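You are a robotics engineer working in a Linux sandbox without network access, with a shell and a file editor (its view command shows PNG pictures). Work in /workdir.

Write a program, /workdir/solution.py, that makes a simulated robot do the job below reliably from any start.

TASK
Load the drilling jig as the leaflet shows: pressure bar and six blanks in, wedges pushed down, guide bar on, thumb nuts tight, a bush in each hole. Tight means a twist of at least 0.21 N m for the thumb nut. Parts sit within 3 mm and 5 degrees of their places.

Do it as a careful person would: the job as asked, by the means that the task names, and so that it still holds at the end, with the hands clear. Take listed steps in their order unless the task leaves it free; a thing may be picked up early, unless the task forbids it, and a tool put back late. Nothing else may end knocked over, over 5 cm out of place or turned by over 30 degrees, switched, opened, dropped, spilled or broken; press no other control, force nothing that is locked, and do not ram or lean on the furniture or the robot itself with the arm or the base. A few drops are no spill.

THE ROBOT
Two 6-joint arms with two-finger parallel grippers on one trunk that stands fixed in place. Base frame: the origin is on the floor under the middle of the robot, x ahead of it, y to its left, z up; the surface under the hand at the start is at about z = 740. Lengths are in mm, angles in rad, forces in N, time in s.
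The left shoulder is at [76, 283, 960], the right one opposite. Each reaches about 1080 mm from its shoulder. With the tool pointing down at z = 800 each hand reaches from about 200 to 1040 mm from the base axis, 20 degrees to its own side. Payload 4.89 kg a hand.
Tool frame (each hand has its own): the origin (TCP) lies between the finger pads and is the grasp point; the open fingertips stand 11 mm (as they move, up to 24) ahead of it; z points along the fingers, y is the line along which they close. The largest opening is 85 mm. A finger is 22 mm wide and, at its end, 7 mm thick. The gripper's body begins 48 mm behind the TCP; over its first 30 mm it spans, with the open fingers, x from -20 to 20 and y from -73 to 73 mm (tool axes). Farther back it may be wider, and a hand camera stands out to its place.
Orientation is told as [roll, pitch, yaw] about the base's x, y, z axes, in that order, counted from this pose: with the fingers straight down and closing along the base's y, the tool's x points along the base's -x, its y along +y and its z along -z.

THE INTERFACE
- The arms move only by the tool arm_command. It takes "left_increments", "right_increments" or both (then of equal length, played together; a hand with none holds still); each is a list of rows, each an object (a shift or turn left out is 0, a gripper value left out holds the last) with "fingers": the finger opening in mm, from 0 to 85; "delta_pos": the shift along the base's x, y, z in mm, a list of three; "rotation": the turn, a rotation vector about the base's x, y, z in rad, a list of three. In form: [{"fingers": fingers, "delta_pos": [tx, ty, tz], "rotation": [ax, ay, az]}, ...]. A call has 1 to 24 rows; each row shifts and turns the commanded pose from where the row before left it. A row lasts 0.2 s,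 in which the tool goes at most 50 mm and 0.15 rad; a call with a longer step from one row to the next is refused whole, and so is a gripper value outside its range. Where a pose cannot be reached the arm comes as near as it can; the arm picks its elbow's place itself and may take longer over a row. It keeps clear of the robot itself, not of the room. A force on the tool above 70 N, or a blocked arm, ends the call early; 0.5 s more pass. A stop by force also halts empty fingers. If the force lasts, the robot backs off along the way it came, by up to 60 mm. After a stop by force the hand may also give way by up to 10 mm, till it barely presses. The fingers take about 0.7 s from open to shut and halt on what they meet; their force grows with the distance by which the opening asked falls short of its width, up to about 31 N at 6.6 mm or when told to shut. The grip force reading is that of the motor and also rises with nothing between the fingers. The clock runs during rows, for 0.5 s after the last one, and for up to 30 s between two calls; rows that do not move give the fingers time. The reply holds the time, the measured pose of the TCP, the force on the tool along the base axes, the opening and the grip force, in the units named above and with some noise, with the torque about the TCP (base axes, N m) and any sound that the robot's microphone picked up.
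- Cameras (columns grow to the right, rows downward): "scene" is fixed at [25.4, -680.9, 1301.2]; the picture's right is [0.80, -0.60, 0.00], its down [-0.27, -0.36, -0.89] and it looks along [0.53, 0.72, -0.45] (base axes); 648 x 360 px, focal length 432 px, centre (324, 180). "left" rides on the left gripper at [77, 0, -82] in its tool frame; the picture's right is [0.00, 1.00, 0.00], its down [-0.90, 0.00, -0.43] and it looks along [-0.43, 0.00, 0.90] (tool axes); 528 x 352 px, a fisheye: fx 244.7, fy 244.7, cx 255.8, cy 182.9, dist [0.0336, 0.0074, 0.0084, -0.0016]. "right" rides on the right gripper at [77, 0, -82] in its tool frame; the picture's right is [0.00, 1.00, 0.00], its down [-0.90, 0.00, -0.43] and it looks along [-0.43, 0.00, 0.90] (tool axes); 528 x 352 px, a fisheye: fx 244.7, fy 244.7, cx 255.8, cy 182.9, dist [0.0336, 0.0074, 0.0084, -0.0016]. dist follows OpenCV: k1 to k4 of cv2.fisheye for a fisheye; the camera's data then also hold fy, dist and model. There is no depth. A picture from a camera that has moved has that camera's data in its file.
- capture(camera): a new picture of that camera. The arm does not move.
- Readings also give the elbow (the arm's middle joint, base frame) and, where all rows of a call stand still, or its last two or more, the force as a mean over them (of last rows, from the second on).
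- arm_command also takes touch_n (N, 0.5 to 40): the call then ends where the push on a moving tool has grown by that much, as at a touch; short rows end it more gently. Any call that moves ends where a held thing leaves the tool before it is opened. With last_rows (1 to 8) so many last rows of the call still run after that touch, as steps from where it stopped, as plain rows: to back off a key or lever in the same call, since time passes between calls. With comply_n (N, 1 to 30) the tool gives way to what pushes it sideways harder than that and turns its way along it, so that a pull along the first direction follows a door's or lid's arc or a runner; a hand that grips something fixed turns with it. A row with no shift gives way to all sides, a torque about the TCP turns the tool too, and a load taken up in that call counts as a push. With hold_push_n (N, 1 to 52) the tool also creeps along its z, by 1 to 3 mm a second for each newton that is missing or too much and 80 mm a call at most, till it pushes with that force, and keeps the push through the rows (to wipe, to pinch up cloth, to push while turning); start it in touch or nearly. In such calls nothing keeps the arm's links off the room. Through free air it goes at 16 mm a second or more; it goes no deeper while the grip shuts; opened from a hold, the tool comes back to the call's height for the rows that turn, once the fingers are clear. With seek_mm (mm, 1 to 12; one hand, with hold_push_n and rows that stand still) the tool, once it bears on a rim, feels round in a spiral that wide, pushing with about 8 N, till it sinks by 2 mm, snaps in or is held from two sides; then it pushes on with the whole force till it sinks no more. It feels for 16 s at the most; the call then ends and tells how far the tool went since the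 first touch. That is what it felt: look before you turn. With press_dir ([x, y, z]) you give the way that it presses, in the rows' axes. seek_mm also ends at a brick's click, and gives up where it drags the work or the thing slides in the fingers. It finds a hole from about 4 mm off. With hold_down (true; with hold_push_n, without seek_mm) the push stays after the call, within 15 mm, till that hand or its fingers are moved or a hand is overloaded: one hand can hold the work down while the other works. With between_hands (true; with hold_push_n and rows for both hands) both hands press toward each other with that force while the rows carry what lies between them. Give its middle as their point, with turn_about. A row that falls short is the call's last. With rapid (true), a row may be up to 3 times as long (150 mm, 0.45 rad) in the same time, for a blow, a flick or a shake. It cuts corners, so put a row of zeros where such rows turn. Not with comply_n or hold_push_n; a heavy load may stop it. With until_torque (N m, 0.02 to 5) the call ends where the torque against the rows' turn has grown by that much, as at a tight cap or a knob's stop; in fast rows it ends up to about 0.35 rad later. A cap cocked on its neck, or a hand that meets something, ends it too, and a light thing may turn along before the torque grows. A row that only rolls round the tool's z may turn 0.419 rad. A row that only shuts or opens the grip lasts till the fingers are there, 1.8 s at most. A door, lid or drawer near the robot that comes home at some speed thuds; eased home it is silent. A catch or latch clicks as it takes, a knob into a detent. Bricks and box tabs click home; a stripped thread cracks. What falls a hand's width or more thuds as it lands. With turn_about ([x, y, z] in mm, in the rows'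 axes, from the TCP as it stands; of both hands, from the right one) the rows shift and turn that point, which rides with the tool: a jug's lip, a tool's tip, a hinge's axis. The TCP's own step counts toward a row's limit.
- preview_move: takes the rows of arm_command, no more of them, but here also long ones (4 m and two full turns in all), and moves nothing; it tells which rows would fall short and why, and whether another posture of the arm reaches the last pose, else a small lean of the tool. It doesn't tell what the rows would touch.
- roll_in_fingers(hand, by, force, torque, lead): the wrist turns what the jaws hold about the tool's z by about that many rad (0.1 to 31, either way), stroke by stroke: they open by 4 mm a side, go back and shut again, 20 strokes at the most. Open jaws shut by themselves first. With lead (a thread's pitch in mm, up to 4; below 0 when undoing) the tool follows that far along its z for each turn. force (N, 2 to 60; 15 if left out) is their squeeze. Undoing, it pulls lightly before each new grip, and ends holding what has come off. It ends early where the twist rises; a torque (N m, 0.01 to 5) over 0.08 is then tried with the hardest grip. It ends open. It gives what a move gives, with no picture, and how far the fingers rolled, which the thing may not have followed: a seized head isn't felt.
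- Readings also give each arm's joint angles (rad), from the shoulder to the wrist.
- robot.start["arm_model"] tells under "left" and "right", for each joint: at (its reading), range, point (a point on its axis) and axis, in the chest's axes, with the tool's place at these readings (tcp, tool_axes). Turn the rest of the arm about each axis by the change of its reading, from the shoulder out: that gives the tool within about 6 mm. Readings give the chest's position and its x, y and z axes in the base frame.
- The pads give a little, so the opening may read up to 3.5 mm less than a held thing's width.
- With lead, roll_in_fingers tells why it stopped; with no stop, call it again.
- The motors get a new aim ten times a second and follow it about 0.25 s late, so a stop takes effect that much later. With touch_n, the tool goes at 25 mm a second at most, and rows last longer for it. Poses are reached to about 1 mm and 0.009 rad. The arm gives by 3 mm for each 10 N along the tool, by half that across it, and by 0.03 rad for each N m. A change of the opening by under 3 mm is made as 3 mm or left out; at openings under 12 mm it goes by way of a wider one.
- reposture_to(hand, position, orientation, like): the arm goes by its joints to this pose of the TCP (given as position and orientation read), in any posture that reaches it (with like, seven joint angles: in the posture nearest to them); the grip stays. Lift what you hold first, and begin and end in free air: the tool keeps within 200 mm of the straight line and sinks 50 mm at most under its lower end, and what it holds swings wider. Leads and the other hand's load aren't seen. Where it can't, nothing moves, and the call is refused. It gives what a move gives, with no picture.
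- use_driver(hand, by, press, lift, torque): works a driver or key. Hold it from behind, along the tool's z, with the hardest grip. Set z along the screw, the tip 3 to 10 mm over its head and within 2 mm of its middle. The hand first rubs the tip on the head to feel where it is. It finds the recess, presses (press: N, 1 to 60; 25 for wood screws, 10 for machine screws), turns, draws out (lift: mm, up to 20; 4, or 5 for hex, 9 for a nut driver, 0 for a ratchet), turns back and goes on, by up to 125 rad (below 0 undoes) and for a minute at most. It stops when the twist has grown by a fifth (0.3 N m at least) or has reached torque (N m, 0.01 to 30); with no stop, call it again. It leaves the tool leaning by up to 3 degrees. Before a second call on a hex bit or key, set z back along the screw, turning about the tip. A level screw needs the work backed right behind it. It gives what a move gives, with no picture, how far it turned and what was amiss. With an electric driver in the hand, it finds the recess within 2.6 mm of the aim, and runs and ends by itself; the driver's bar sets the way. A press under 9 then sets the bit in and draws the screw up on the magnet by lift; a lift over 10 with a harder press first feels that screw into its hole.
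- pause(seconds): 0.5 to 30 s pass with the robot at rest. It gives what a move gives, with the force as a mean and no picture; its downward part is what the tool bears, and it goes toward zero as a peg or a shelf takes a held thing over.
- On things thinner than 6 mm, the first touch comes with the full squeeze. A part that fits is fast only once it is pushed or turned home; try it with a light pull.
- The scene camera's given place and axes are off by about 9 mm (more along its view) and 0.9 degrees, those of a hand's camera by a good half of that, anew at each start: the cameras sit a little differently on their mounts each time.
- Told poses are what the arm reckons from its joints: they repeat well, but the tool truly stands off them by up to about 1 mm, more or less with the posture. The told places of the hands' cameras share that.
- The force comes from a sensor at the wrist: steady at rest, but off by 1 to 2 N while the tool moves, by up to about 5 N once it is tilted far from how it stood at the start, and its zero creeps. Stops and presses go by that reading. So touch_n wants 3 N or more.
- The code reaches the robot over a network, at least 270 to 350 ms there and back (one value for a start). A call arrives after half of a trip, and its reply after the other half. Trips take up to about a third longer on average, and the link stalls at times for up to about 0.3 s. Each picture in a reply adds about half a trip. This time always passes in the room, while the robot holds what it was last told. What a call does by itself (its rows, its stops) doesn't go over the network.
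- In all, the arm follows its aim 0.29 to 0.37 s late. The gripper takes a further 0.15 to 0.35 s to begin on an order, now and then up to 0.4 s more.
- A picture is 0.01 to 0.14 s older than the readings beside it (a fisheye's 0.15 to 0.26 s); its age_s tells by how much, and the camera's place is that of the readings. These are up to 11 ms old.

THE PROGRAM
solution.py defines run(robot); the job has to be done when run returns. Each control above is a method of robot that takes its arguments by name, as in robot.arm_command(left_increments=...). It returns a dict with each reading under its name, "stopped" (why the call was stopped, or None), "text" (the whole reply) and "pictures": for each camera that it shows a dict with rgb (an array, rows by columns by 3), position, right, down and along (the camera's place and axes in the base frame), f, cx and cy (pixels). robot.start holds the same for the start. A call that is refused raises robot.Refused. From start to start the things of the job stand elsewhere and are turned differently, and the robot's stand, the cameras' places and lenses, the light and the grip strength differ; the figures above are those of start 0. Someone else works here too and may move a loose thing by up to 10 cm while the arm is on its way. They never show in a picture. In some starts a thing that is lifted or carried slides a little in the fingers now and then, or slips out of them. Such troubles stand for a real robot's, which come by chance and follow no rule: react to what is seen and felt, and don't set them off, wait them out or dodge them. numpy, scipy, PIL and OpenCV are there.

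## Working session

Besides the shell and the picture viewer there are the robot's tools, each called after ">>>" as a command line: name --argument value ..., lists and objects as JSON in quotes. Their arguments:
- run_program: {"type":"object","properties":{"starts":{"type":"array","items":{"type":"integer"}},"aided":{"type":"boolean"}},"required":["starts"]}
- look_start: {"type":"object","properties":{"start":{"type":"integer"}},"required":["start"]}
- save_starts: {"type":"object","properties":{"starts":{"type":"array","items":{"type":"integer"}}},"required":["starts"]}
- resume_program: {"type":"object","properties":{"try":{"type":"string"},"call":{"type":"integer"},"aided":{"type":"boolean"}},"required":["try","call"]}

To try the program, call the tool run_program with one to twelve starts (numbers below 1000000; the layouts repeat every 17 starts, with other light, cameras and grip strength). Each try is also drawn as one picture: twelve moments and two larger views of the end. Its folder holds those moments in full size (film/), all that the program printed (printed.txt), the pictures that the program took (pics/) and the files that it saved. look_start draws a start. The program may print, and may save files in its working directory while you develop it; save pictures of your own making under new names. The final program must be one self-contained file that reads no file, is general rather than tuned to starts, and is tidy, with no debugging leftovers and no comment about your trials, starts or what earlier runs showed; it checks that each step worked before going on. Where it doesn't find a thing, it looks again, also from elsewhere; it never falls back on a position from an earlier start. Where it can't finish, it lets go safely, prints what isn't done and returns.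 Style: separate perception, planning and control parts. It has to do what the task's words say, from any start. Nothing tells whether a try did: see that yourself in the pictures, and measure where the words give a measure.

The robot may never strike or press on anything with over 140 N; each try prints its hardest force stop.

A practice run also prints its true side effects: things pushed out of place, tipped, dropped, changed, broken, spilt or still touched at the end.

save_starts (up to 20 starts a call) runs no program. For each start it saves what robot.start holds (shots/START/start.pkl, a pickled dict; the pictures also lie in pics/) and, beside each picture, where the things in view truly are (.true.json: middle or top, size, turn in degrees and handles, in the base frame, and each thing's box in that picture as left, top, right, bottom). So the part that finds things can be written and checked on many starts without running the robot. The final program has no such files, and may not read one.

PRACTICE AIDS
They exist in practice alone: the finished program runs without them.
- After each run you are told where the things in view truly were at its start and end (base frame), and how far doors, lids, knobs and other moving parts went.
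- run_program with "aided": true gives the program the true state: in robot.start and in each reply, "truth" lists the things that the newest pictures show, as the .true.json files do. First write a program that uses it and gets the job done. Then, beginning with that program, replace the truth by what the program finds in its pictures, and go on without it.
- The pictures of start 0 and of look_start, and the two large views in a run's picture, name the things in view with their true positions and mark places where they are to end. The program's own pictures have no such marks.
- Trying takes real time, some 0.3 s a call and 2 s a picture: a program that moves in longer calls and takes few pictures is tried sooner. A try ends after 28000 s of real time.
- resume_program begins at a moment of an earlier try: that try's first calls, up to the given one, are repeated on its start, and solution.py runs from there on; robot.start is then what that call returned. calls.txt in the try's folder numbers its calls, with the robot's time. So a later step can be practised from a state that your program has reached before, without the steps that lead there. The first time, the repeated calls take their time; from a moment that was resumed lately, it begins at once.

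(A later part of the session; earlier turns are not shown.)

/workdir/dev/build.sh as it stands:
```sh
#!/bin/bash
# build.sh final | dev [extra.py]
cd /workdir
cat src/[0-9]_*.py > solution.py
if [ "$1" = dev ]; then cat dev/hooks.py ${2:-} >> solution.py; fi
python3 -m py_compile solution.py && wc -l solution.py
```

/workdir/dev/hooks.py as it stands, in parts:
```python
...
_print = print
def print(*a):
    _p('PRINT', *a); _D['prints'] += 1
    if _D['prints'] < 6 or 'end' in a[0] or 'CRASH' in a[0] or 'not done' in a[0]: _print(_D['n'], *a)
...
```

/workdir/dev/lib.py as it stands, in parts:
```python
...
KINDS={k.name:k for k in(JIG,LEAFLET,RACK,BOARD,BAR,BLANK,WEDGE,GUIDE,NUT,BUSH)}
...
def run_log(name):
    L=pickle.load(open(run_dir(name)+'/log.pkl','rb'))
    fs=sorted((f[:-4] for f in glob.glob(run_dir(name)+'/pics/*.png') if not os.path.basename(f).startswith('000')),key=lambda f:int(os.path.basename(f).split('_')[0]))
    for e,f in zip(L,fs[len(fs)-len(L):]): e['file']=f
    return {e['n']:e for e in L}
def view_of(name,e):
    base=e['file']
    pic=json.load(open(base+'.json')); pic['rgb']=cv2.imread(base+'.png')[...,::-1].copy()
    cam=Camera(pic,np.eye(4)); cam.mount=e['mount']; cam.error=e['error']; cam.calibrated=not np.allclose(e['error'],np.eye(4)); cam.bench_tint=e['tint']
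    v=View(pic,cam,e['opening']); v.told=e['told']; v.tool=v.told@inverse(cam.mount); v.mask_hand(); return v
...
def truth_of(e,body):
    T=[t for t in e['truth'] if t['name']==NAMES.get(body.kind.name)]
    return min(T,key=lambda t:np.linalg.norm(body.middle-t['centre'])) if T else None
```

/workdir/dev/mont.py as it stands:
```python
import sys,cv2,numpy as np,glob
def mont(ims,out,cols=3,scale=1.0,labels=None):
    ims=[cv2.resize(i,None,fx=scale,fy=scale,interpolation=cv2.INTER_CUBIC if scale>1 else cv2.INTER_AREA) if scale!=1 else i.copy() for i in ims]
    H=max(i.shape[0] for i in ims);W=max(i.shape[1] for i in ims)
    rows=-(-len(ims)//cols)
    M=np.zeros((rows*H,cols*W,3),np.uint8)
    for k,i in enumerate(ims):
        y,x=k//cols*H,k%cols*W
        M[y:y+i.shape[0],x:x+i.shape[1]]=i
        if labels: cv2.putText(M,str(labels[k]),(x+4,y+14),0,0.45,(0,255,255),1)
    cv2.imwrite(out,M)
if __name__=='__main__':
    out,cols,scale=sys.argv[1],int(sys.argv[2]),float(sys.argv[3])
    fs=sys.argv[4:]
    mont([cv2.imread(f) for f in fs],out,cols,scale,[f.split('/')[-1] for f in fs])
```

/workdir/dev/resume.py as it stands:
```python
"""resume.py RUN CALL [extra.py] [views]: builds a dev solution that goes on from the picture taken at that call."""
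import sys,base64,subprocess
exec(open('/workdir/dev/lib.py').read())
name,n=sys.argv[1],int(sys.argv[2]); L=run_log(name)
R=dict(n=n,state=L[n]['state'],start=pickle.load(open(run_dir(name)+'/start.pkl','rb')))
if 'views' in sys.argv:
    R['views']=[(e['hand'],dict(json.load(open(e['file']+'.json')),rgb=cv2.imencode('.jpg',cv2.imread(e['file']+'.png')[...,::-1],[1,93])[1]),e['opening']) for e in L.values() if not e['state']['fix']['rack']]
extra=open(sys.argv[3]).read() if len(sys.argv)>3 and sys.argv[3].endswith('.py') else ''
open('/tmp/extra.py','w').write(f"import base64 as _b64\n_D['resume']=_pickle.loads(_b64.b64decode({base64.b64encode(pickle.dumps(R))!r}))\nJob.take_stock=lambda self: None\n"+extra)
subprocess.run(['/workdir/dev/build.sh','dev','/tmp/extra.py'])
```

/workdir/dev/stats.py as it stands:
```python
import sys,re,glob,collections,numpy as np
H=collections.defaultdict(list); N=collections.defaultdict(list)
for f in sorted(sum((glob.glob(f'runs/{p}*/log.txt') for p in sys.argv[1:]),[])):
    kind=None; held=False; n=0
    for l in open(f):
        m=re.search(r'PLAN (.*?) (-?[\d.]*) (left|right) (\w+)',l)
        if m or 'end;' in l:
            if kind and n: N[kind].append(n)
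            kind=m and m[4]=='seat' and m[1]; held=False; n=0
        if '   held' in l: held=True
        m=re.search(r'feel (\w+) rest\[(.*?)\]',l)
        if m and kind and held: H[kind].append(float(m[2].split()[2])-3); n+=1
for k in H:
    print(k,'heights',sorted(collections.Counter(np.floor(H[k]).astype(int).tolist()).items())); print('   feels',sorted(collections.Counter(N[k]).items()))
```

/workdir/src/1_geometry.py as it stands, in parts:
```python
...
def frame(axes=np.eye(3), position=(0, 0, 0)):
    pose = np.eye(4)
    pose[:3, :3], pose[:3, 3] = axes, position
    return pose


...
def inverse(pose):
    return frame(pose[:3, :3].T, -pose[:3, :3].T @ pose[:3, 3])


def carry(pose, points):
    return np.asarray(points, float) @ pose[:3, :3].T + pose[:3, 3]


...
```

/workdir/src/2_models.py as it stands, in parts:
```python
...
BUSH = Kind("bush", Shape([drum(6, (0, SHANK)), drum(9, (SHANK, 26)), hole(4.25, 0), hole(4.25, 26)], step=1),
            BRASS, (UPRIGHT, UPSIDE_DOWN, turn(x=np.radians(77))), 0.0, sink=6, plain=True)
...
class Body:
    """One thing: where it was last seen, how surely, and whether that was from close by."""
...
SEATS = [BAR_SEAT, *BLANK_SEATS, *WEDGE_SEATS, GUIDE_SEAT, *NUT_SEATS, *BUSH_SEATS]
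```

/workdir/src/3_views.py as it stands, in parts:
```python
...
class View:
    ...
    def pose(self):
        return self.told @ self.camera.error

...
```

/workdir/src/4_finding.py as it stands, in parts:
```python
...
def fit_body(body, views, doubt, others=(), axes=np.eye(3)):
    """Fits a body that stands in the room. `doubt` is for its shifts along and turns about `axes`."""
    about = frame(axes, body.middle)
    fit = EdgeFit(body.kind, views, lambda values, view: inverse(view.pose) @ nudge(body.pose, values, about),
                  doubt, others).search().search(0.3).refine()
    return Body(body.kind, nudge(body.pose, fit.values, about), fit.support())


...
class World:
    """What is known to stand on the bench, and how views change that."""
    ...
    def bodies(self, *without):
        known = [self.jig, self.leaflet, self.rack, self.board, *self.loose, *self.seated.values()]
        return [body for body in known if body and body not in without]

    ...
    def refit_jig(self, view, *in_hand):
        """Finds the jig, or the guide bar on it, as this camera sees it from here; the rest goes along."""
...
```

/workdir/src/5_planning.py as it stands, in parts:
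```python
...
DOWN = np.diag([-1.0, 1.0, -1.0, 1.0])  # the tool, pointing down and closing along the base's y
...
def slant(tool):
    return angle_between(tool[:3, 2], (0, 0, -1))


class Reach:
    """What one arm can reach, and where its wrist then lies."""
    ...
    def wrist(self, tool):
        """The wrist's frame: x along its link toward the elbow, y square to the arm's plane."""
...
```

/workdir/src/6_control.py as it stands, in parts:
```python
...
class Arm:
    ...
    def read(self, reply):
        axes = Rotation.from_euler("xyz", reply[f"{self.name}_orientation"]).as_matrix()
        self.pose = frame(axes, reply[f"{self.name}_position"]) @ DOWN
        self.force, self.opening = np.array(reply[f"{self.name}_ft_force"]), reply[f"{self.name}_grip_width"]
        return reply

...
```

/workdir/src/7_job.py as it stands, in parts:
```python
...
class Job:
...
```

```bash
cd /workdir; grep -v "stops so far" runs/044_start50/log.txt | sed -n '/^\[24[0-9]/,/^\[29[0-9]/p' | cut -c1-330 | head -70; echo; grep -v "stops so far" runs/044_start61/log.txt | sed -n '/^\[30[0-9]/,$p' | cut -c1-300 | head -50
```

```text
[243 624s]    held guide bar 0.89 w30.0 F[-0.5 -0.3 -3.4] T[  7. -10.   2.]  err[0.5 0.5 0.5] tilt0
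[243 624s]    jig 0.42 [637.9  70.7 740. ] -90.1
[245 633s]    rub [638.3  70.7 885.6] -90.0 F[-0.2 -0.7 -3.2] T[12. -5.  0.]
[246 635s]    feel False rest[-0.4  0.1  3.1] rot[ 0.  -0.2  0. ] F[-1.7 -0.9  3.6] w30.0
[249 640s]    fit1 guide bar 0.97 d[-0.6  0.4  0. ] r[-0.  0. -0.] err[-0.5  1.2  0.4] tilt0
[249 640s]    fit1 guide bar 0.97 d[-0.   0.1 -0.1] r[-0.   0.3  0. ] err[-0.5  1.3  0.3] tilt0
[249 640s] PLAN thumb nut -135.1 right seat from [ 403.5 -194.2  750. ] cost 0.0 0.1 0.2 yaw 17>45 slant 0>0 open 43.7 39.7
[251 644s]    fit1 thumb nut 0.85 d[-0.2  0.   0. ] r[0.  0.  1.3] 
[253 650s]    feel False rest[ 0.1  0.2 -0.3] rot[0.2 0.1 0.2] F[-0.4 -0.5 -0.1] w43.5
[257 659s]    held thumb nut 0.67 w29.5 F[-0.4 -0.9  0.3] T[15. -8.  0.]  
[257 659s]    fit1 guide bar 0.86 d[ 0.3 -0.1 -0.2] r[-0.  0. -0.] err[-0.2  1.2  0.2] tilt0
[259 664s]    feel True rest[-0.1 -1.  10.8] rot[ 0.   0.1 -0.1] F[-2.9 -5.   0. ] w29.5
[260 681s]    ! arm_command None ['the right tool went since the first touch: [0.2, 0.2, -1.0]']
[260 681s]    seek False [637.7 205.2 902.9] F[-14.6 -17.4   8.2]
[261 684s] PRINT trouble: the right arm did not arrive: None
[262 685s] PRINT trouble: the right arm did not arrive: stopped in row 4 (right hand): the force on the tool passed its limit at 110 N (the readings are from after the stop); the commanded pose is now the measured one
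[263 687s] PRINT trouble: the right arm did not arrive: stopped in row 4 (right hand): the force on the tool passed its limit at 80 N (the readings are from after the stop); the commanded pose is now the measured one
[264 689s] PRINT trouble: the right arm did not arrive: stopped in row 5 (right hand): the held thing left the tool; the commanded pose is now the measured one
[272 705s] found thumb nut 
[272 705s] PLAN thumb nut -135.1 right seat from [ 685.4 -331.5  750. ] cost 0.0 0.1 0.2 yaw -7>-0 slant 0>0 open 43.7 39.7
[274 712s]    fit1 thumb nut 0.83 d[0.4 0.3 0. ] r[ 0.   0.  -3.4] 
[276 717s]    feel False rest[-0.4  0.5  0.1] rot[ 0.1 -0.   0.1] F[-0.5 -0.5  0. ] w44.0
[280 728s]    held thumb nut 0.61 w29.5 F[-2.3 -1.7 10. ] T[-2. -1.  0.]  
[280 728s]    fit1 guide bar 0.77 d[ 0.6 -0.1  0.1] r[ 0. -0.  0.] err[0.4 1.1 0.3] tilt0
[281 730s] PRINT trouble: the right arm did not arrive: None
[282 736s] PRINT trouble: the right arm did not arrive: None
[284 738s]    held thumb nut 0.47 w29.3 F[-0.4 -0.9 -0.9] T[12. -7. -1.] SLID d[  0.    0.  -10.1] r[0. 0. 0.] 
[286 743s]    feel True rest[ 0.5 -0.1  8.6] rot[0. 0. 0.] F[-0.5 -0.6  0.9] w29.3
[290 752s] PRINT not done: thumb nut in place, thumb nut in place, bush in place, bush in place, bush in place, bush in place, bush in place, bush in place, last look

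[300 1116s]    rub [638.2 105.5 887.5] 151.4 F[-0.4 -3.8  3.5] T[-30.  -6.   2.]
[301 1118s]    feel True rest[0.1 0.  3.5] rot[0. 0. 0.] F[-0.5  0.8  2.3] w18.0
[304 1122s]    fit1 guide bar 0.77 d[ 0.2 -0.3 -0.1] r[ 0.  0. -0.] err[0.6 0.8 0.3] tilt0
[304 1122s]    fit1 bush 0.75 d[-0.3  0.2  0.1] r[-0.  0. -0.] err[ 0.5  1.  -0.1] tilt0
[304 1122s] PLAN bush  right put_aside from [ 400.  -320.   748.7] cost 0.7 0.5 0.2 yaw -0>-20 slant 51>26 open 32 28
[306 1129s]    fit1 bush 0.62 d[0.4 5.1 0. ] r[0.  7.1 1.6] err[0.4 1.1 0.7] tilt77
[308 1134s]    feel False rest[-0.6 -0.5 -0.3] rot[ 0.1 -0.1  0.1] F[1.1 3.2 1.2] w31.6
[312 1144s]    held bush 0.54 w17.7 F[-2.4  1.3  0.4] T[-18. -23.  -3.]  err[0.  0.5 0.2] tilt2
[313 1145s] PRINT trouble: the right arm did not arrive: None
[315 1147s]    held bush 0.55 w17.7 F[-2.2  1.1  0.4] T[-14. -20.  -1.]  err[-0.4  0.5  1.3] tilt2
[316 1149s] PRINT trouble: the right arm did not arrive: None
[318 1151s]    held bush 0.54 w17.7 F[-2.   0.6  0.2] T[ -9. -20.   0.]  err[-0.   0.8  1.1] tilt2
[319 1153s] PRINT trouble: the right arm did not arrive: None
[321 1155s]    held bush 0.54 w17.7 F[-2.6  0.9  0.4] T[-12. -26.   0.]  err[-0.3  0.4  1. ] tilt2
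[322 1157s] PRINT trouble: the right arm did not arrive: None
[324 1159s]    held bush 0.53 w17.7 F[-2.5  1.8  0.3] T[-23. -26.  -5.]  err[0.3 0.  1.1] tilt2
[325 1160s] PRINT trouble: the right arm did not arrive: None
[327 1162s]    held bush 0.54 w17.7 F[-1.7  1.6  0.5] T[-21. -14.  -6.]  err[-0.2  0.7  0.5] tilt2
[328 1164s] PRINT trouble: the right arm did not arrive: None
[330 1166s]    held bush 0.53 w17.7 F[-2.   1.   0.5] T[-13. -18.  -2.]  err[-0.4  0.1  1.2] tilt2
[331 1168s] PRINT trouble: the right arm did not arrive: None
[333 1170s]    held bush 0.52 w17.7 F[-1.6  1.1  0.5] T[-14. -12.  -3.]  err[0.1 0.6 1.3] tilt2
[334 1172s] PRINT trouble: the right arm did not arrive: None
[336 1174s]    held bush 0.53 w17.7 F[-1.7  0.6  1.1] T[ -6. -11.   1.]  err[0.1 0.6 1.2] tilt2
[337 1176s] PRINT trouble: the right arm did not arrive: None
[339 1177s]    held bush 0.54 w17.7 F[-2.3  0.3  0.8] T[ -3. -20.   3.]  err[0.1 0.6 0.6] tilt2
[340 1179s] PRINT trouble: the right arm did not arrive: None
[340 1179s] PRINT not done: bush in place, bush in place, bush in place, bush in place, bush in place, last look, hands clear
[340 1179s] PRINT end; cpu 96 seated 13
```

```bash
cd /workdir; ls runs/044_start50; sed -n 255,280p runs/044_start50/calls.txt | cut -c1-420; echo; sed -n 305,325p runs/044_start61/calls.txt | cut -c1-420
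```

```text
calls.txt
film
film.png
log.pkl
log.txt
pics
printed.txt
solution.py
start.pkl
255 653.7 s arm_command
256 659.2 s arm_command
257 659.6 s capture
258 661.8 s arm_command
259 663.8 s arm_command
260 681.4 s arm_command
261 683.5 s arm_command
262 685.1 s arm_command
263 686.9 s arm_command
264 689.0 s arm_command
265 690.8 s arm_command
266 693.2 s arm_command
267 696.3 s arm_command
268 696.6 s capture
269 700.9 s arm_command
270 701.2 s capture
271 705.4 s arm_command
272 705.8 s capture
273 711.7 s arm_command
274 712.0 s capture
275 714.1 s arm_command
276 716.7 s arm_command
277 719.2 s arm_command
278 721.7 s arm_command
279 727.6 s arm_command
280 728.0 s capture

305 1128.6 s arm_command
306 1129.1 s capture
307 1131.3 s arm_command
308 1134.0 s arm_command
309 1135.9 s arm_command
310 1138.3 s arm_command
311 1143.5 s arm_command
312 1143.8 s capture
313 1145.4 s arm_command
314 1147.4 s arm_command
315 1147.8 s capture
316 1149.3 s arm_command
317 1151.1 s arm_command
318 1151.5 s capture
319 1153.0 s arm_command
320 1154.8 s arm_command
321 1155.2 s capture
322 1156.8 s arm_command
323 1158.6 s arm_command
324 1159.0 s capture
325 1160.5 s arm_command
```

```bash
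cd /workdir; for f in runs/0[34]*/log.txt; do grep -v "stops so far" $f | grep -B3 -A1 "  seek " | grep -E "feel|seek|went|screw" | cut -c1-260 | sed -e 's/rot\[[^]]*\]//' -e 's/the commanded pose is now the measured one//' | sed "s|^|$(echo $f | cut -c6-16) |"; done | tail -120 | cut -c1-250
```

```text
032_start41 [245 611s]    feel True rest[-0.6  0.7 10.8]  F[0.9 4.3 0.3] w29.6
032_start41 [246 616s]    ! arm_command stopped in row 3 (right hand): it sank and bears again, or is held from two sides;  ['the right tool went since the first touch: [0.0, 0.0, 0.0]']
032_start41 [246 616s]    seek True [687.9 104.8 903.9] F[1.1 1.7 0.8]
032_start41 [261 808s]    feel True rest[-0.1  0.3 11. ]  F[ 1.1  0.8 -0.4] w29.6
032_start41 [262 814s]    ! arm_command stopped in row 3 (right hand): it sank and bears again, or is held from two sides;  ['the right tool went since the first touch: [-0.8, 0.3, 0.1]']
032_start41 [262 814s]    seek True [ 687.8 -165.4  904.3] F[1.4 1.3 0.3]
032_start46 [233 605s]    feel True rest[-0.4  0.6 10.9]  F[ 0.2  0.3 -0.3] w29.7
032_start46 [234 622s]    ! arm_command None ['the right tool went since the first touch: [-0.1, -0.1, -1.3]']
032_start46 [234 622s]    seek False [687.8 105.4 902.9] F[-8.3 -5.4  7.8]
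032_start46 [238 629s]    feel True rest[-0.6  0.1 12.1]  F[-0.5 -0.5  1.6] w29.7
032_start46 [239 635s]    ! arm_command stopped in row 3 (right hand): it sank and bears again, or is held from two sides;  ['the right tool went since the first touch: [-0.4, 1.5, -2.7]']
032_start46 [239 635s]    seek True [687.8 105.2 902.7] F[0.7 1.4 0.9]
032_start46 [254 833s]    feel True rest[ 0.7  0.7 10.2]  F[-0.4 -0.5  0.4] w29.7
032_start46 [255 839s]    ! arm_command stopped in row 3 (right hand): it sank and bears again, or is held from two sides;  ['the right tool went since the first touch: [0.1, 0.0, 0.0]']
032_start46 [255 839s]    seek True [ 688.7 -164.8  904. ] F[-0.4 -0.8  0.6]
032_start53 [232 565s]    feel True rest[ 0.7 -0.6 12.1]  F[ 0.1 -0.6  0.3] w29.6
032_start53 [233 570s]    ! arm_command stopped in row 3 (right hand): it sank and bears again, or is held from two sides;  ['the right tool went since the first touch: [-0.6, -0.9, 0.2]']
032_start53 [233 570s]    seek True [737.7  53.8 904. ] F[1.3 0.6 0.8]
032_start53 [248 766s]    feel True rest[-0.5 -0.9 10. ]  F[-0.1 -0.9  1.4] w29.6
032_start53 [249 771s]    ! arm_command stopped in row 3 (right hand): it sank and bears again, or is held from two sides;  ['the right tool went since the first touch: [-0.1, -0.1, 0.0]']
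032_start53 [249 771s]    seek True [ 737.8 -215.7  903.8] F[ 0.6 -0.3  1. ]
032_start56 [292 711s]    feel True rest[-0.9  1.1 10.7]  F[-5.4  3.   1.9] w29.2
032_start56 [293 717s]    ! arm_command stopped in row 3 (right hand): it sank and bears again, or is held from two sides;  ['the right tool went since the first touch: [-0.1, 0.0, 0.0]']
032_start56 [293 717s]    seek True [688.9 105.4 904.4] F[-1.1  0.   0.6]
032_start56 [308 908s]    feel True rest[-0.   0.7  9.7]  F[ 0.6  1.2 -0.3] w29.6
032_start56 [309 915s]    ! arm_command stopped in row 3 (right hand): it sank and bears again, or is held from two sides;  ['the right tool went since the first touch: [0.1, 1.0, 0.2]']
032_start56 [309 915s]    seek True [ 689.7 -165.   904.4] F[ 0.5 -0.1  0.3]
036_start39 [222 586s]    feel True rest[-0.1 -0.1 29. ]  F[ 0.1  0.7 -2.5] w29.9
036_start39 [223 594s]    ! arm_command stopped in row 3 (right hand): it sank and bears again, or is held from two sides;  ['the right tool went since the first touch: [-0.5, 3.7, -26.2]']
036_start39 [223 594s]    seek True [687.9 -29.6 880.5] F[-0.4  0.  -2.2]
037_start39 [222 587s]    feel True rest[-0.4  1.1 17.8]  F[-0.2  1.9 -4.3] w29.9
037_start39 [223 600s]    ! arm_command stopped in row 3 (right hand): it sank and bears again, or is held from two sides;  ['the right tool went since the first touch: [5.9, -0.3, -12.2]']
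037_start39 [223 600s]    seek True [697.3 -30.3 879.9] F[ 0.8  0.7 -2.6]
044_start48 [229 604s]    feel True rest[ 0.1  0.3 12.2]  F[-1.4  0.4  0.6] w29.6
044_start48 [230 610s]    ! arm_command stopped in row 3 (right hand): it sank and bears again, or is held from two sides;  ['the right tool went since the first touch: [-0.8, -0.2, -2.1]']
044_start48 [230 610s]    seek True [639.1 105.6 904.3] F[0.9 0.3 0.6]
044_start48 [245 809s]    feel True rest[-0.7  0.  10.1]  F[-1.2 -0.7 -0.4] w29.6
044_start48 [246 814s]    ! arm_command stopped in row 3 (right hand): it sank and bears again, or is held from two sides;  ['the right tool went since the first touch: [0.0, 0.0, 0.0]']
044_start48 [246 814s]    seek True [ 639.2 -164.9  904.2] F[ 0.1  0.3 -0.3]
044_start49 [258 662s]    feel True rest[-0.3  0.6 12.5]  F[0.  0.4 1.6] w29.6
044_start49 [259 671s]    ! arm_command stopped in row 3 (right hand): it sank and bears again, or is held from two sides;  ['the right tool went since the first touch: [1.5, -1.9, -2.6]']
044_start49 [259 671s]    seek True [689.  154.5 904.2] F[1.2 1.5 0.9]
044_start49 [274 870s]    feel True rest[-0.5 -0.3 12. ]  F[0.4 0.9 1.2] w29.6
044_start49 [275 878s]    ! arm_command stopped in row 3 (right hand): it sank and bears again, or is held from two sides;  ['the right tool went since the first touch: [1.1, -1.4, -2.5]']
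044_start49 [275 878s]    seek True [ 688.2 -115.3  903.9] F[1.8 0.4 2. ]
044_start50 [259 664s]    feel True rest[-0.1 -1.  10.8]  F[-2.9 -5.   0. ] w29.5
044_start50 [260 681s]    ! arm_command None ['the right tool went since the first touch: [0.2, 0.2, -1.0]']
044_start50 [260 681s]    seek False [637.7 205.2 902.9] F[-14.6 -17.4   8.2]
044_start51 [234 608s]    feel True rest[-0.4 -0.  10.6]  F[-0.4  0.   0.6] w29.5
044_start51 [235 626s]    ! arm_command None ['the right tool went since the first touch: [0.1, 0.1, -1.3]']
044_start51 [235 626s]    seek False [638.2 155.2 902.6] F[-11.6 -12.7   9.2]
044_start51 [239 633s]    feel True rest[-0.6  1.3  9.4]  F[-0.1  0.5  0.5] w29.5
044_start51 [240 639s]    ! arm_command stopped in row 3 (right hand): it sank and bears again, or is held from two sides;  ['the right tool went since the first touch: [0.0, 0.0, 0.0]']
044_start51 [240 639s]    seek True [638.2 155.  902.7] F[-0.3 -0.7  0.6]
044_start51 [255 839s]    feel True rest[-0.8  0.5 10.6]  F[-0.7  0.5  0.1] w29.5
044_start51 [256 846s]    ! arm_command stopped in row 3 (right hand): it sank and bears again, or is held from two sides;  ['the right tool went since the first touch: [-0.1, -0.1, -0.1]']
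044_start51 [256 846s]    seek True [ 638.  -114.9  904.1] F[-0.5  0.9  0.4]
044_start54 [233 590s]    feel True rest[ 0.5  0.3 10.6]  F[ 3.6  3.7 -0.4] w29.6
044_start54 [234 608s]    ! arm_command None ['the right tool went since the first touch: [0.1, 0.2, -0.6]']
044_start54 [234 608s]    seek False [638.2 154.9 903.4] F[ 0.2 -3.1  3.5]
044_start54 [238 614s]    feel True rest[ 0.7 -0.7 12.7]  F[0.9 0.6 0.8] w29.6
044_start54 [239 622s]    ! arm_command stopped in row 3 (right hand): it sank and bears again, or is held from two sides;  ['the right tool went since the first touch: [-0.3, 2.3, -2.5]']
044_start54 [239 622s]    seek True [638.4 154.9 903.4] F[1.5 1.4 0.9]
044_start54 [254 821s]    feel True rest[ 0.1  0.6 10.4]  F[ 0.7  0.7 -0.1] w29.6
044_start54 [255 826s]    ! arm_command stopped in row 3 (right hand): it sank and bears again, or is held from two sides;  ['the right tool went since the first touch: [0.0, 0.0, 0.0]']
044_start54 [255 826s]    seek True [ 638.3 -115.   904.1] F[-0.4 -0.5  0.4]
044_start55 [262 645s]    feel True rest[-0.2 -0.4 13.3]  F[0.1 0.1 0.8] w29.5
044_start55 [263 651s]    ! arm_command stopped in row 3 (right hand): it sank and bears again, or is held from two sides;  ['the right tool went since the first touch: [-1.2, 1.4, -2.6]']
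044_start55 [263 651s]    seek True [637.4 105.2 904.1] F[-1.  -0.1  1.7]
044_start55 [278 845s]    feel True rest[ 0.6 -0.2 13.2]  F[-0.4  0.1  1. ] w29.5
044_start55 [279 852s]    ! arm_command stopped in row 3 (right hand): it sank and bears again, or is held from two sides;  ['the right tool went since the first touch: [-1.1, 1.1, -2.7]']
044_start55 [279 852s]    seek True [ 637.7 -164.8  903.9] F[0.3 0.6 1. ]
044_start61 [265 692s]    feel True rest[-0.2 -0.5 10.3]  F[-1.8  0.6  0.5] w29.6
044_start61 [266 698s]    ! arm_command stopped in row 3 (right hand): it sank and bears again, or is held from two sides;  ['the right tool went since the first touch: [0.0, 0.0, 0.0]']
044_start61 [266 698s]    seek True [638.5 155.5 903.7] F[-1.8  0.6  1. ]
044_start61 [281 899s]    feel True rest[ 1.1 -0.4 10.1]  F[-0.9  1.5  0.2] w29.6
044_start61 [282 904s]    ! arm_command stopped in row 3 (right hand): it sank and bears again, or is held from two sides;  ['the right tool went since the first touch: [0.0, 0.0, 0.0]']
044_start61 [282 904s]    seek True [ 639.3 -114.5  903.7] F[-1.9  0.8  0.5]
044_start62 [233 604s]    feel True rest[ 0.   0.7 10.1]  F[0.3 0.3 0.6] w29.6
044_start62 [234 610s]    ! arm_command stopped in row 3 (right hand): it sank and bears again, or is held from two sides;  ['the right tool went since the first touch: [0.0, 0.1, 0.0]']
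044_start62 [234 610s]    seek True [688.8 154.4 903.8] F[-0.9 -0.9  1.5]
044_start62 [249 806s]    feel True rest[-0.2  0.2 10. ]  F[0.6 0.3 1.1] w29.6
044_start62 [250 814s]    ! arm_command stopped in row 3 (right hand): it sank and bears again, or is held from two sides;  ['the right tool went since the first touch: [-0.1, 0.0, 0.0]']
044_start62 [250 814s]    seek True [ 688.4 -115.9  904.1] F[0.7 1.1 1.2]
```

```bash
cd /workdir; cat dev/lib.py | head -60; grep -E "PLAN bush|found bush" runs/044_start61/log.txt | cut -c1-220
cat > dev/ex61.py <<'EOF'
def _exp(self):
    arm = self.right
    _print('aim', arm.aim.round(3), 'pose', arm.pose.round(3))
    r = arm.robot.preview_move(right_increments=[{"delta_pos": [0, 0, -5]}] * 10)
    _print(r['text'])
    for k in range(5):
        r = arm.robot.arm_command(right_increments=[{"delta_pos": [0, 0, -7]}, {"delta_pos": [0, 0, 0]}])
        _print(r['text'])
Job.steps = lambda self: [('exp', partial(_exp, self))]
Job.recover = lambda self: None
Job.withdraw = lambda self: None
ATTEMPTS = 1
EOF
python3 dev/resume.py 044_start61 312 dev/ex61.py
```

```text
"""Load the program's sections into this namespace, for offline tests."""
import glob,os,pickle,sys,time
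sys.path.insert(0,'/workdir/dev')
for _f in sorted(glob.glob('/workdir/src/[0-9]_*.py')): exec(compile(open(_f).read(),_f,'exec'))
from mont import mont
np.set_printoptions(precision=2,suppress=True,linewidth=200)
def survey_log(layout):
    return pickle.load(open(glob.glob(f'/workdir/runs/01[89]_start{layout+17}/log.pkl')[0],'rb'))
def tool_of(r,h): return frame(Rotation.from_euler('xyz',r[h+'_orientation']).as_matrix()@np.diag([-1.,1,-1]),r[h+'_position'])
def survey_views(k):
    L=survey_log(k); S=L[0]['state']
    cams={h:Camera(L[0]['reply']['pictures'][h],tool_of(S,h)) for h in('left','right')}
    V={h:[View(e['reply']['pictures'][h],cams[h],85) for e in L[1:] if h in e['reply']['pictures']] for h in cams}
    return L,cams,V
def yaw_of(p): return np.degrees(np.arctan2(p[1,0],p[0,0]))
def overlay(view,bodies,K=2,crop=None,others=None):
    im=cv2.resize(view.rgb[...,::-1],None,fx=K,fy=K,interpolation=cv2.INTER_CUBIC)
    for b in bodies:
        rel=inverse(view.pose)@b.pose
        p,_,_=view.outline(b.shape,rel,[o for o in (bodies if others is None else others) if o is not b])
        for q in np.rint((view.pixels(carry(rel,p))+.5)*K-.5).astype(int): im[q[1],q[0]]=(255,0,255)
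    if crop is not None:
        c=np.rint(view.project(np.array([crop[0]]))[0]).astype(int); r=crop[1]
        im=cv2.copyMakeBorder(im,*[r*K]*4,cv2.BORDER_CONSTANT); c=np.clip(c,0,[527,351]); im=im[c[1]*K:(c[1]+2*r)*K,c[0]*K:(c[0]+2*r)*K]
    return im
def survey_cal(k):
    L,cams,V=survey_views(k); C=pickle.load(open(f'/workdir/dev/cal/{k}.pkl','rb'))
    for h in cams:
        cams[h].error=C[h][1]; cams[h].calibrated=True
        for v in V[h]: v.mask_hand(); v.tints
    T={}
    for e in L:
        for t in e['reply'].get('truth',[]): T[t['name'],tuple(t['centre'])]=t
    return V['right']+V['left'],Body(JIG,C['right'][0]),list(T.values())
KINDS={k.name:k for k in(JIG,LEAFLET,RACK,BOARD,BAR,BLANK,WEDGE,GUIDE,NUT,BUSH)}
def bodies_of(k): return [Body(KINDS[n],p,s) for n,p,s in pickle.load(open(f'/workdir/dev/cal/b{k}.pkl','rb'))]
import json
def run_dir(name): return glob.glob(f'/workdir/runs/*{name}')[-1] if not os.path.isdir(name) else name
def run_log(name):
    L=pickle.load(open(run_dir(name)+'/log.pkl','rb'))
    fs=sorted((f[:-4] for f in glob.glob(run_dir(name)+'/pics/*.png') if not os.path.basename(f).startswith('000')),key=lambda f:int(os.path.basename(f).split('_')[0]))
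    for e,f in zip(L,fs[len(fs)-len(L):]): e['file']=f
    return {e['n']:e for e in L}
def view_of(name,e):
    base=e['file']
    pic=json.load(open(base+'.json')); pic['rgb']=cv2.imread(base+'.png')[...,::-1].copy()
    cam=Camera(pic,np.eye(4)); cam.mount=e['mount']; cam.error=e['error']; cam.calibrated=not np.allclose(e['error'],np.eye(4)); cam.bench_tint=e['tint']
    v=View(pic,cam,e['opening']); v.told=e['told']; v.tool=v.told@inverse(cam.mount); v.mask_hand(); return v
def known_of(e): return [Body(KINDS[n],p,s) for n,p,s in e['bodies']]
def show(name,ns,out='/tmp/o.png',K=2,crop=None,cols=2,plain=False):
    L=run_log(name); ims=[]
    for n in ns:
        e=L[n]; v=view_of(name,e); B=[Body(KINDS[k],b,s) for k,a,b,s in e['fits']]
        c=None if crop is None else (B[-1].middle,crop)
        ims.append(overlay(v,[] if plain else B,K,c))
    mont(ims,out,cols,1.0,[str(n) for n in ns])
NAMES={'pressure bar':'pressure bar','blank':'slat blank','wedge':'clamping wedge','guide bar':'guide bar','bush':'drill bush','thumb nut':'thumb nut'}
def truth_of(e,body):
    T=[t for t in e['truth'] if t['name']==NAMES.get(body.kind.name)]
    return min(T,key=lambda t:np.linalg.norm(body.middle-t['centre'])) if T else None
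[43 89s] found bush 0.74[708.  30.]z1 0.65[ 645. -187.]z1 0.62[ 717. -186.]z1 0.56[ 814. -162.]z1 0.54[ 810. -334.]z1 0.47[696. -84.]z0
[48 132s] found bush 0.60[697. -83.]z0
[48 132s] PLAN bush  right put_aside from [708.   29.6 753. ] cost 0.0 0.1 0.1 yaw 0>0 slant 0>0 open 32 28
[60 161s] PLAN bush  right put_aside from [696.9 -83.4 748.7] cost 1.1 0.2 0.1 yaw -5>-0 slant 10>0 open 32 28
[287 1078s] PLAN bush -85 right seat from [ 620. -480.  753.] cost 0.0 0.1 0.3 yaw -20>-0 slant 0>0 open 32 28
[304 1122s] PLAN bush  right put_aside from [ 400.  -320.   748.7] cost 0.7 0.5 0.2 yaw -0>-20 slant 51>26 open 32 28
1834 solution.py
```

>>> resume_program --try "runs/044_start61" --call 312 --aided true

```text
start 61: the program ran to its end; ended at 1151 s after 6 calls; force stops 0; side effects: dj bush4 is still touched; picture: runs/045_start61/film.png
truly, at the start (base frame, mm): pressure bar middle [537.0, 10.0, 765.0], turned -90.0 degrees; guide bar middle [463.0, -41.0, 748.0], turned -88.0 degrees; slat blank middle [493.0, 293.0, 806.0], turned -91.0 degrees; slat blank middle [541.0, 291.0, 806.0], turned -91.0 degrees; slat blank middle [589.0, 290.0, 806.0], turned -91.0 degrees; slat blank middle [637.0, 289.0, 806.0], turned -91.0 degrees; slat blank middle [587.0, 234.0, 806.0], turned -91.0 degrees; slat blank middle [635.0, 233.0, 806.0], turned -91.0 degrees; clamping wedge middle [491.0, 237.0, 786.0], turned -91.0 degrees; clamping wedge middle [539.0, 235.0, 786.0], turned -91.0 degrees; drill bush middle [645.0, -188.0, 753.0], turned -32.0 degrees; drill bush middle [810.0, -335.0, 753.0], turned -68.0 degrees; drill bush middle [815.0, -162.0, 753.0], turned 162.0 degrees; drill bush middle [708.0, 29.0, 753.0], turned -37.0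 degrees; drill bush middle [718.0, -187.0, 753.0], turned -160.0 degrees; thumb nut middle [469.0, -404.0, 750.0], turned 64.0 degrees
truly, at the end (base frame, mm): pressure bar middle [617.0, 20.0, 785.0], turned -90.0 degrees; guide bar middle [638.0, 20.0, 888.0], turned -90.0 degrees; slat blank middle [638.0, -31.0, 820.0], turned -90.0 degrees; slat blank middle [638.0, 71.0, 820.0], turned -90.0 degrees; slat blank middle [638.0, 37.0, 820.0], turned -90.0 degrees; slat blank middle [638.0, 105.0, 820.0], turned -90.0 degrees; slat blank middle [638.0, 3.0, 820.0], turned -90.0 degrees; slat blank middle [638.0, -65.0, 820.0], turned -90.0 degrees; clamping wedge middle [603.0, -31.0, 806.0], turned -90.0 degrees; clamping wedge middle [603.0, 71.0, 806.0], turned -90.0 degrees; drill bush middle [645.0, -188.0, 753.0], turned -32.0 degrees; drill bush middle [810.0, -335.0, 753.0], turned -68.0 degrees; drill bush middle [815.0, -162.0, 753.0], turned 162.0 degrees; drill bush middle [400.0, -320.0, 794.0], turned 36.0 degrees; drill bush middle [638.0, 105.0, 894.0], turned -45.0 degrees; drill bush middle [718.0, -187.0, 753.0], turned -160.0 degrees
78]
left_elbow: [-25.0, 389.2, 1375.0]
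right_position: [390.5, -315.8, 820.2]
right_orientation: [-0.014, -0.436, -0.339]
right_ft_force: [-2.3, 1.5, 0.0]
right_torque: [-0.21, -0.25, -0.03]
right_grip_width: 17.7
right_gripper_force: 34.0
right_joint angles: [0.031, 0.133, 0.0, 2.773, 3.313, 1.737, 0.339]
right_elbow: [116.1, -411.1, 1380.8]
right hand out of reach, approached as far as the arm can: row 1 (row 1: the arm would meet the robot's body; short by 7.0 mm and 0.0 rad)
right joints allow a turn about the tool's z of: [0.0, -3.316]
chest position: [-0.0, -0.0, 960.0]
chest axes: [[1.0, 0.0, 0.0], [0.0, 1.0, 0.0], [0.0, 0.0, 1.0]]
time: 1149.4
left_position: [479.5, 400.1, 1080.5]
left_orientation: [0.003, 0.0, -0.004]
left_ft_force: [-0.4, 0.4, 0.1]
left_torque: [-0.07, -0.05, 0.04]
left_grip_width: 0.0
left_gripper_force: 27.4
left_joint angles: [-0.276, -0.213, 0.0, 1.92, 1.707, 1.574, -0.278]
left_elbow: [-25.0, 389.2, 1375.0]
right_position: [390.5, -315.8, 820.2]
right_orientation: [-0.014, -0.436, -0.339]
right_ft_force: [-2.1, 1.4, 0.1]
right_torque: [-0.19, -0.21, -0.03]
right_grip_width: 17.7
right_gripper_force: 33.6
right_joint angles: [0.031, 0.133, 0.0, 2.773, 3.313, 1.737, 0.339]
right_elbow: [116.1, -411.1, 1380.8]
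right hand out of reach, approached as far as the arm can: row 1 (row 1: the arm would meet the robot's body; short by 7.0 mm and 0.0 rad)
right joints allow a turn about the tool's z of: [0.0, -3.316]
chest position: [-0.0, -0.0, 960.0]
chest axes: [[1.0, 0.0, 0.0], [0.0, 1.0, 0.0], [0.0, 0.0, 1.0]]
time: 1150.6
left_position: [479.5, 400.1, 1080.5]
left_orientation: [0.003, 0.0, -0.004]
left_ft_force: [-0.5, 0.5, 0.0]
left_torque: [-0.09, -0.06, 0.04]
left_grip_width: 0.0
left_gripper_force: 27.4
left_joint angles: [-0.276, -0.213, 0.0, 1.92, 1.707, 1.574, -0.278]
left_elbow: [-25.0, 389.2, 1375.0]
right_position: [390.5, -315.8, 820.2]
right_orientation: [-0.014, -0.436, -0.339]
right_ft_force: [-2.2, 1.3, 0.1]
right_torque: [-0.19, -0.23, -0.01]
right_grip_width: 17.7
right_gripper_force: 33.9
right_joint angles: [0.031, 0.133, 0.0, 2.773, 3.313, 1.737, 0.339]
right_elbow: [116.1, -411.1, 1380.8]
right hand out of reach, approached as far as the arm can: row 1 (row 1: the arm would meet the robot's body; short by 7.0 mm and 0.0 rad)
right joints allow a turn about the tool's z of: [0.0, -3.316]
chest position: [-0.0, -0.0, 960.0]
chest axes: [[1.0, 0.0, 0.0], [0.0, 1.0, 0.0], [0.0, 0.0, 1.0]]
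318 end; cpu 0 seated 13
```

```bash
cd /workdir; head -c 2500 runs/045_start61/printed.txt; cat > /tmp/t.py <<'EOF'
exec(open('/workdir/dev/lib.py').read())
S=pickle.load(open('runs/044_start61/start.pkl','rb'))
R=Reach(np.add(S['arm_model']['right']['point'][0],S['chest position']))
print(R.base)
for k,v in S['arm_model']['right'].items(): print(k,np.round(v,2).tolist())
tool=frame(Rotation.from_euler('xyz',[-0.014,-0.436,-0.339]).as_matrix(),[390.5,-315.8,820.2])@DOWN
w=R.wrist(tool); print(w); print(carry(w,(100,134*R.side,0)), np.linalg.norm(carry(w,(100,134*R.side,0))-R.base))
EOF
python3 /tmp/t.py; ls dev
```

```text
aim [[  -0.8    0.3    0.4  390.1]
 [   0.3    0.9   -0.2 -316.2]
 [  -0.4   -0.    -0.9  823.4]
 [   0.     0.     0.     1. ]] pose [[  -0.9    0.3    0.4  390.6]
 [   0.3    0.9   -0.2 -315.6]
 [  -0.4   -0.    -0.9  823.8]
 [   0.     0.     0.     1. ]]
right hand would fall short: row 2, 3, 4, 5, 6, 7, 8, 9, 10 (row 2: the arm would meet the robot's body; short by 5.0 mm and 0.0 rad; no clear posture reaches the last pose from here; it does with the tool turned by [-0.227, 0.087, -0.105] rad about the base axes)
time: 1145.6
left_position: [479.6, 400.1, 1080.4]
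left_orientation: [0.003, 0.0, -0.004]
left_ft_force: [-0.2, 0.2, -0.4]
left_torque: [-0.04, -0.03, 0.04]
left_grip_width: 0.0
left_gripper_force: 27.2
left_joint angles: [-0.276, -0.213, 0.0, 1.92, 1.707, 1.574, -0.278]
left_elbow: [-25.0, 389.2, 1375.0]
right_position: [390.6, -315.8, 820.3]
right_orientation: [-0.014, -0.436, -0.339]
right_ft_force: [-2.1, 1.5, 0.1]
right_torque: [-0.21, -0.21, -0.03]
right_grip_width: 17.7
right_gripper_force: 34.1
right_joint angles: [0.031, 0.133, 0.0, 2.773, 3.313, 1.737, 0.339]
right_elbow: [116.1, -411.1, 1380.8]
right hand out of reach, approached as far as the arm can: row 1 (row 1: the arm would meet the robot's body; short by 4.0 mm and 0.0 rad)
right joints allow a turn about the tool's z of: [0.0, -3.316]
chest position: [0.1, -0.0, 960.0]
chest axes: [[1.0, 0.0, -0.0001], [0.0, 1.0, 0.0], [0.0001, 0.0, 1.0]]
time: 1146.9
left_position: [479.5, 400.1, 1080.4]
left_orientation: [0.003, 0.0, -0.004]
left_ft_force: [-0.3, 0.6, 0.1]
left_torque: [-0.1, -0.03, 0.04]
left_grip_width: 0.0
left_gripper_force: 27.3
left_joint angles: [-0.276, -0.213, 0.0, 1.92, 1.707, 1.574, -0.278]
left_elbow: [-25.0, 389.2, 1375.0]
right_position: [390.5, -315.8, 820.2]
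right_orientation: [-0.014, -0.436, -0.339]
right_ft_force: [-2.1, 1.4, 0.2]
right_torque: [-0.2, -0.21, -0.03]
right_grip_width: 17.7
right_gripper_force: 34.3
right_joint angles: [0.031, 0.133, 0.0, 2.773, 3.313, 1.737, 0.339]
right_elbow: [116.1, -411.1, 1380.8]
right hand out of reach, approached as far as the arm can: row 1 (row 1: the arm would meet the robot's body; short by 7.0 mm and 0.0 rad)
right joints allow a turn about the tool's z of: [0.0, -3.316]
chest position: [-0.0, -0.0, 960.0]
chest axes: [[1.0, 0.0, 0.0], [0.0, 1.0, 0.0], [0.0, 0.0, 1.0]]
time: 1148.1
left_position: [479.5, 400.1, 1080.5]
left_orientation: [0.003, 0.0, -0.002]
left_ft_force: [-0.2, 0.4, -0.1]
left_torque: [-0.06,[  60. -420.  960.]
at [0.22, 0.06, 0.0, 1.65, 1.71, 1.57, 0.22]
range [[-2.97, 2.97], [-1.66, 1.95], [0.0, 0.0], [0.03, 2.86], [-1.15, 4.76], [-2.97, 2.97], [-3.05, 3.05]]
point [[60.0, -420.0, 0.0], [30.1, -285.3, 0.0], [30.1, -285.3, 0.0], [82.3, -407.9, 424.3], [461.5, -323.6, 372.0], [433.9, -199.6, 372.0], [531.7, -177.9, 272.1]]
axis [[0.0, 0.0, 1.0], [-0.22, 0.98, 0.0], [0.0, 0.0, 0.0], [-0.22, 0.98, 0.0], [0.22, -0.98, 0.0], [-0.98, -0.22, -0.0], [0.0, 0.0, -1.0]]
base0.py
base1.py
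build.sh
cal
ex1.py
ex10.py
ex11.py
ex12.py
ex13.py
ex2.py
ex20.py
ex3.py
ex30.py
ex31.py
ex33.py
ex4.py
ex41.py
ex42.py
ex43.py
ex5.py
ex6.py
ex61.py
ex7.py
ex8.py
ex9.py
g.sh
hooks.py
jigm.py
lib.py
meas.py
mont.py
p0.pkl
p1.pkl
p2.pkl
p3.pkl
resume.py
stats.py
t1.py
t2.py
t3.py
t4.py
t5.py
t6.py
t7.py
t8.py
t9.pyTraceback (most recent call last):
  File "/tmp/t.py", line 5, in <module>
    for k,v in S['arm_model']['right'].items(): print(k,np.round(v,2).tolist())
                                                        ~~~~~~~~^^^^^
    return _wrapfunc(a, 'round', decimals=decimals, out=out)
    return _wrapit(obj, method, *args, **kwds)
    result = getattr(arr, method)(*args, **kwds)
numpy._core._exceptions._UFuncOutputCastingError: Cannot cast ufunc 'multiply' output from dtype('float64') to dtype('bool') with casting rule 'same_kind'
```

```bash
cd /workdir; cat > /tmp/t.py <<'EOF'
exec(open('/workdir/dev/lib.py').read())
S=pickle.load(open('runs/044_start61/start.pkl','rb'))
R=Reach(np.add(S['arm_model']['right']['point'][0],S['chest position']))
tool=frame(Rotation.from_euler('xyz',[-0.014,-0.436,-0.339]).as_matrix(),[390.5,-315.8,820.2])@DOWN
w=R.wrist(tool); print(w); print(carry(w,(100,134*R.side,0)), np.linalg.norm(carry(w,(100,134*R.side,0))-R.base))
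import collections
st=[]
for d in sorted(glob.glob('runs/0[34]*_start*')):
    try: L=pickle.load(open(d+'/log.pkl','rb')); S=pickle.load(open(d+'/start.pkl','rb'))
    except Exception: continue
    for e in L:
        R=Reach(np.add(S['arm_model'][e['hand']]['point'][0],S['chest position']))
        tool=e['told']@inverse(e['mount']); w=R.wrist(tool)
        st.append((np.linalg.norm(carry(w,(100,134*R.side,0))-R.base),d[5:],e['n'],e['hand'],tool[:3,3].round(),round(np.degrees(slant(tool)))))
st.sort(key=lambda s:s[0])
for s in st[:25]: print(s)
EOF
python3 /tmp/t.py
```

```text
[[  -0.92   -0.03    0.39  295.25]
 [  -0.03    1.      0.01 -278.62]
 [  -0.39    0.     -0.92 1039.54]
 [   0.      0.      0.      1.  ]]
[ 207.55 -415.41 1000.13] 152.9809822017175
(np.float64(153.24434730167775), '044_start61', 321, 'right', array([ 390., -317.,  823.]), 25)
(np.float64(153.306290636448), '044_start61', 315, 'right', array([ 390., -317.,  824.]), 25)
(np.float64(153.61470147624001), '044_start61', 327, 'right', array([ 390., -317.,  824.]), 25)
(np.float64(153.78830449693575), '044_start61', 336, 'right', array([ 391., -317.,  824.]), 25)
(np.float64(153.8166493346501), '044_start61', 333, 'right', array([ 391., -317.,  824.]), 25)
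(np.float64(154.13937176369802), '044_start61', 324, 'right', array([ 391., -316.,  824.]), 25)
(np.float64(154.19170984428536), '044_start61', 339, 'right', array([ 391., -316.,  823.]), 25)
(np.float64(154.19361252866838), '044_start61', 312, 'right', array([ 391., -316.,  824.]), 25)
(np.float64(154.55477491214327), '044_start61', 318, 'right', array([ 392., -316.,  823.]), 25)
(np.float64(154.57434547774426), '044_start61', 330, 'right', array([ 391., -316.,  824.]), 25)
(np.float64(228.41107227191674), '032_start46', 370, 'right', array([ 447., -153.,  813.]), 32)
(np.float64(229.0149659584712), '044_start55', 323, 'right', array([ 344., -254.,  826.]), 0)
(np.float64(240.00652237167196), '032_start41', 269, 'right', array([ 399., -459.,  827.]), 0)
(np.float64(240.51337174953292), '032_start41', 50, 'right', array([ 400., -459.,  825.]), 0)
(np.float64(240.89367541435013), '044_start55', 286, 'right', array([ 400., -379.,  827.]), 0)
(np.float64(247.64709566368447), '044_start50', 284, 'right', array([ 400., -320.,  814.]), 0)
(np.float64(251.34743961316383), '044_start55', 360, 'right', array([ 421., -238.,  818.]), 52)
(np.float64(253.98535695499172), '044_start48', 237, 'right', array([ 402., -306.,  813.]), 0)
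(np.float64(255.10081634525233), '044_start61', 69, 'right', array([ 407., -320.,  819.]), 0)
(np.float64(262.2422781738112), '032_start53', 271, 'right', array([ 420., -359.,  827.]), 0)
(np.float64(291.17203176673263), '044_start54', 262, 'right', array([ 386., -201.,  827.]), 0)
(np.float64(298.8897800761184), '044_start49', 358, 'right', array([ 455., -349.,  827.]), 0)
(np.float64(299.2858472041352), '044_start54', 325, 'right', array([ 446., -309.,  826.]), 0)
(np.float64(302.5972302195992), '044_start61', 273, 'right', array([ 470., -403.,  815.]), 0)
(np.float64(302.91988078766855), '044_start50', 251, 'right', array([ 403., -194.,  814.]), 0)
```

```bash
cd /workdir; cat > dev/t10.py <<'EOF'
exec(open('/workdir/dev/lib.py').read())
def world_of(e):
    s=e['state']; w=World(); ub=lambda b: b and Body(KINDS[b[0]],b[1].copy(),b[2])
    for k,b in s['fix'].items(): setattr(w,k,ub(b))
    w.loose=[ub(b) for b in s['loose']]; w.seated={SEATS[i]:ub(b) for i,b in s['seated'].items()}
    return w
for d in sorted(glob.glob('runs/044_start*')+glob.glob('runs/032_start*')):
    L=run_log(d); prev=set(); out=[]
    for n,e in L.items():
        now=set(e['state']['seated'])
        new=[i for i in now-prev if SEATS[i].kind is BUSH]; prev=now
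        if not new: continue
        w=world_of(e); v=view_of(d,e); w.refit_jig(v); seat=SEATS[new[0]]; part=w.seated[seat]
        r=[]
        for doubt in ((0.3,0.3,3,0.004,0.004,0),(0.15,0.15,3,0,0,0)):
            s=fit_body(part,[v],doubt,w.bodies(part),w.jig.pose[:3,:3]); r.append(f'{(s.middle-part.middle)[2]:+.1f}({s.score:.2f})')
        t=truth_of(e,part); out.append('/'.join(r)+(f" T{t['centre'][2]:.0f}" if t and t['centre'][2]>895.5 else ''))
    print(d[5:],' '.join(out))
EOF
python3 dev/t10.py; python3 dev/stats.py 044 | cut -c1-400 | tail -20
```

```text
032_start41 -0.2(0.74)/-0.3(0.74) +0.4(0.84)/+0.4(0.84) +1.2(0.90)/+1.1(0.89) +0.4(0.87)/+0.3(0.87) +0.5(0.90)/+0.4(0.90) +0.7(0.90)/+0.6(0.90)
032_start44 
032_start45 
032_start46 +0.1(0.73)/-0.1(0.73) +0.5(0.79)/+0.5(0.79) +0.1(0.83)/+0.0(0.82) +1.3(0.87)/+1.3(0.87) +1.0(0.83)/+0.9(0.83) +0.8(0.88)/+0.7(0.88)
032_start53 +1.3(0.86)/+1.3(0.86) +1.3(0.83)/+1.4(0.83) +0.4(0.80)/+0.3(0.80) +1.3(0.84)/+1.3(0.84) +0.6(0.81)/+0.6(0.81) +1.3(0.79)/+1.2(0.79)
032_start56 -0.8(0.76)/-0.7(0.76) -0.0(0.87)/-0.1(0.87) +0.7(0.87)/+0.7(0.87) +0.3(0.88)/+0.2(0.88) +0.3(0.87)/+0.2(0.87) +0.9(0.81)/+0.9(0.81)
044_start48 +0.2(0.72)/+0.2(0.72) +0.3(0.81)/+0.2(0.81) +0.8(0.75)/+0.8(0.75) +0.9(0.84)/+0.9(0.83) -0.2(0.71)/-0.2(0.71) -0.1(0.75)/-0.1(0.74)
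044_start49 +0.3(0.88)/+0.3(0.88) -0.5(0.78)/-0.5(0.77) +0.2(0.81)/+0.2(0.79) +0.4(0.85)/+0.5(0.83) -0.0(0.84)/-0.1(0.83) +0.2(0.85)/+0.0(0.84)
044_start50 
044_start51 +0.4(0.76)/+0.4(0.75) +0.0(0.80)/-0.1(0.80) -0.1(0.83)/-0.2(0.82) +0.4(0.89)/+0.3(0.89) +0.3(0.80)/+0.3(0.80) +0.6(0.85)/+0.6(0.84)
044_start54 +1.1(0.85)/+1.1(0.85) +0.9(0.79)/+0.9(0.79) +1.0(0.87)/+0.8(0.86) +1.7(0.90)/+1.7(0.90) +0.1(0.85)/+0.0(0.84) +1.1(0.85)/+1.0(0.85)
044_start55 -0.1(0.78)/-0.1(0.76) +0.4(0.88)/+0.3(0.87) +0.1(0.85)/+0.0(0.85) +0.7(0.89)/+0.6(0.89) +4.0(0.84)/+4.0(0.83) T898 +0.5(0.87)/+0.4(0.87)
044_start61 -0.2(0.70)/-0.2(0.70)
044_start62 +0.5(0.75)/+0.4(0.74) +0.6(0.82)/+0.8(0.79) +0.7(0.81)/+0.7(0.80) +1.5(0.86)/+1.5(0.86) +1.5(0.87)/+1.5(0.87) +0.1(0.86)/+0.1(0.85)
pressure bar heights [(-5, 2), (-4, 12), (-3, 3), (-1, 4), (0, 3)]
   feels [(3, 8)]
blank heights [(-4, 4), (-3, 2), (-2, 10), (-1, 32), (0, 14), (1, 2), (28, 3), (29, 4)]
   feels [(1, 38), (3, 8), (4, 1), (5, 1)]
wedge heights [(0, 15), (2, 1), (4, 15), (5, 17)]
   feels [(1, 8), (5, 8)]
guide bar heights [(-1, 1), (0, 5), (1, 2)]
   feels [(1, 8)]
thumb nut heights [(5, 1), (6, 1), (7, 10), (9, 4), (10, 2)]
   feels [(1, 14), (2, 2)]
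bush heights [(-1, 2), (0, 25), (1, 9), (5, 1), (6, 1), (7, 4), (8, 2), (9, 4), (10, 6), (11, 4), (12, 5), (13, 3)]
   feels [(1, 15), (2, 17), (3, 3), (4, 2)]
```

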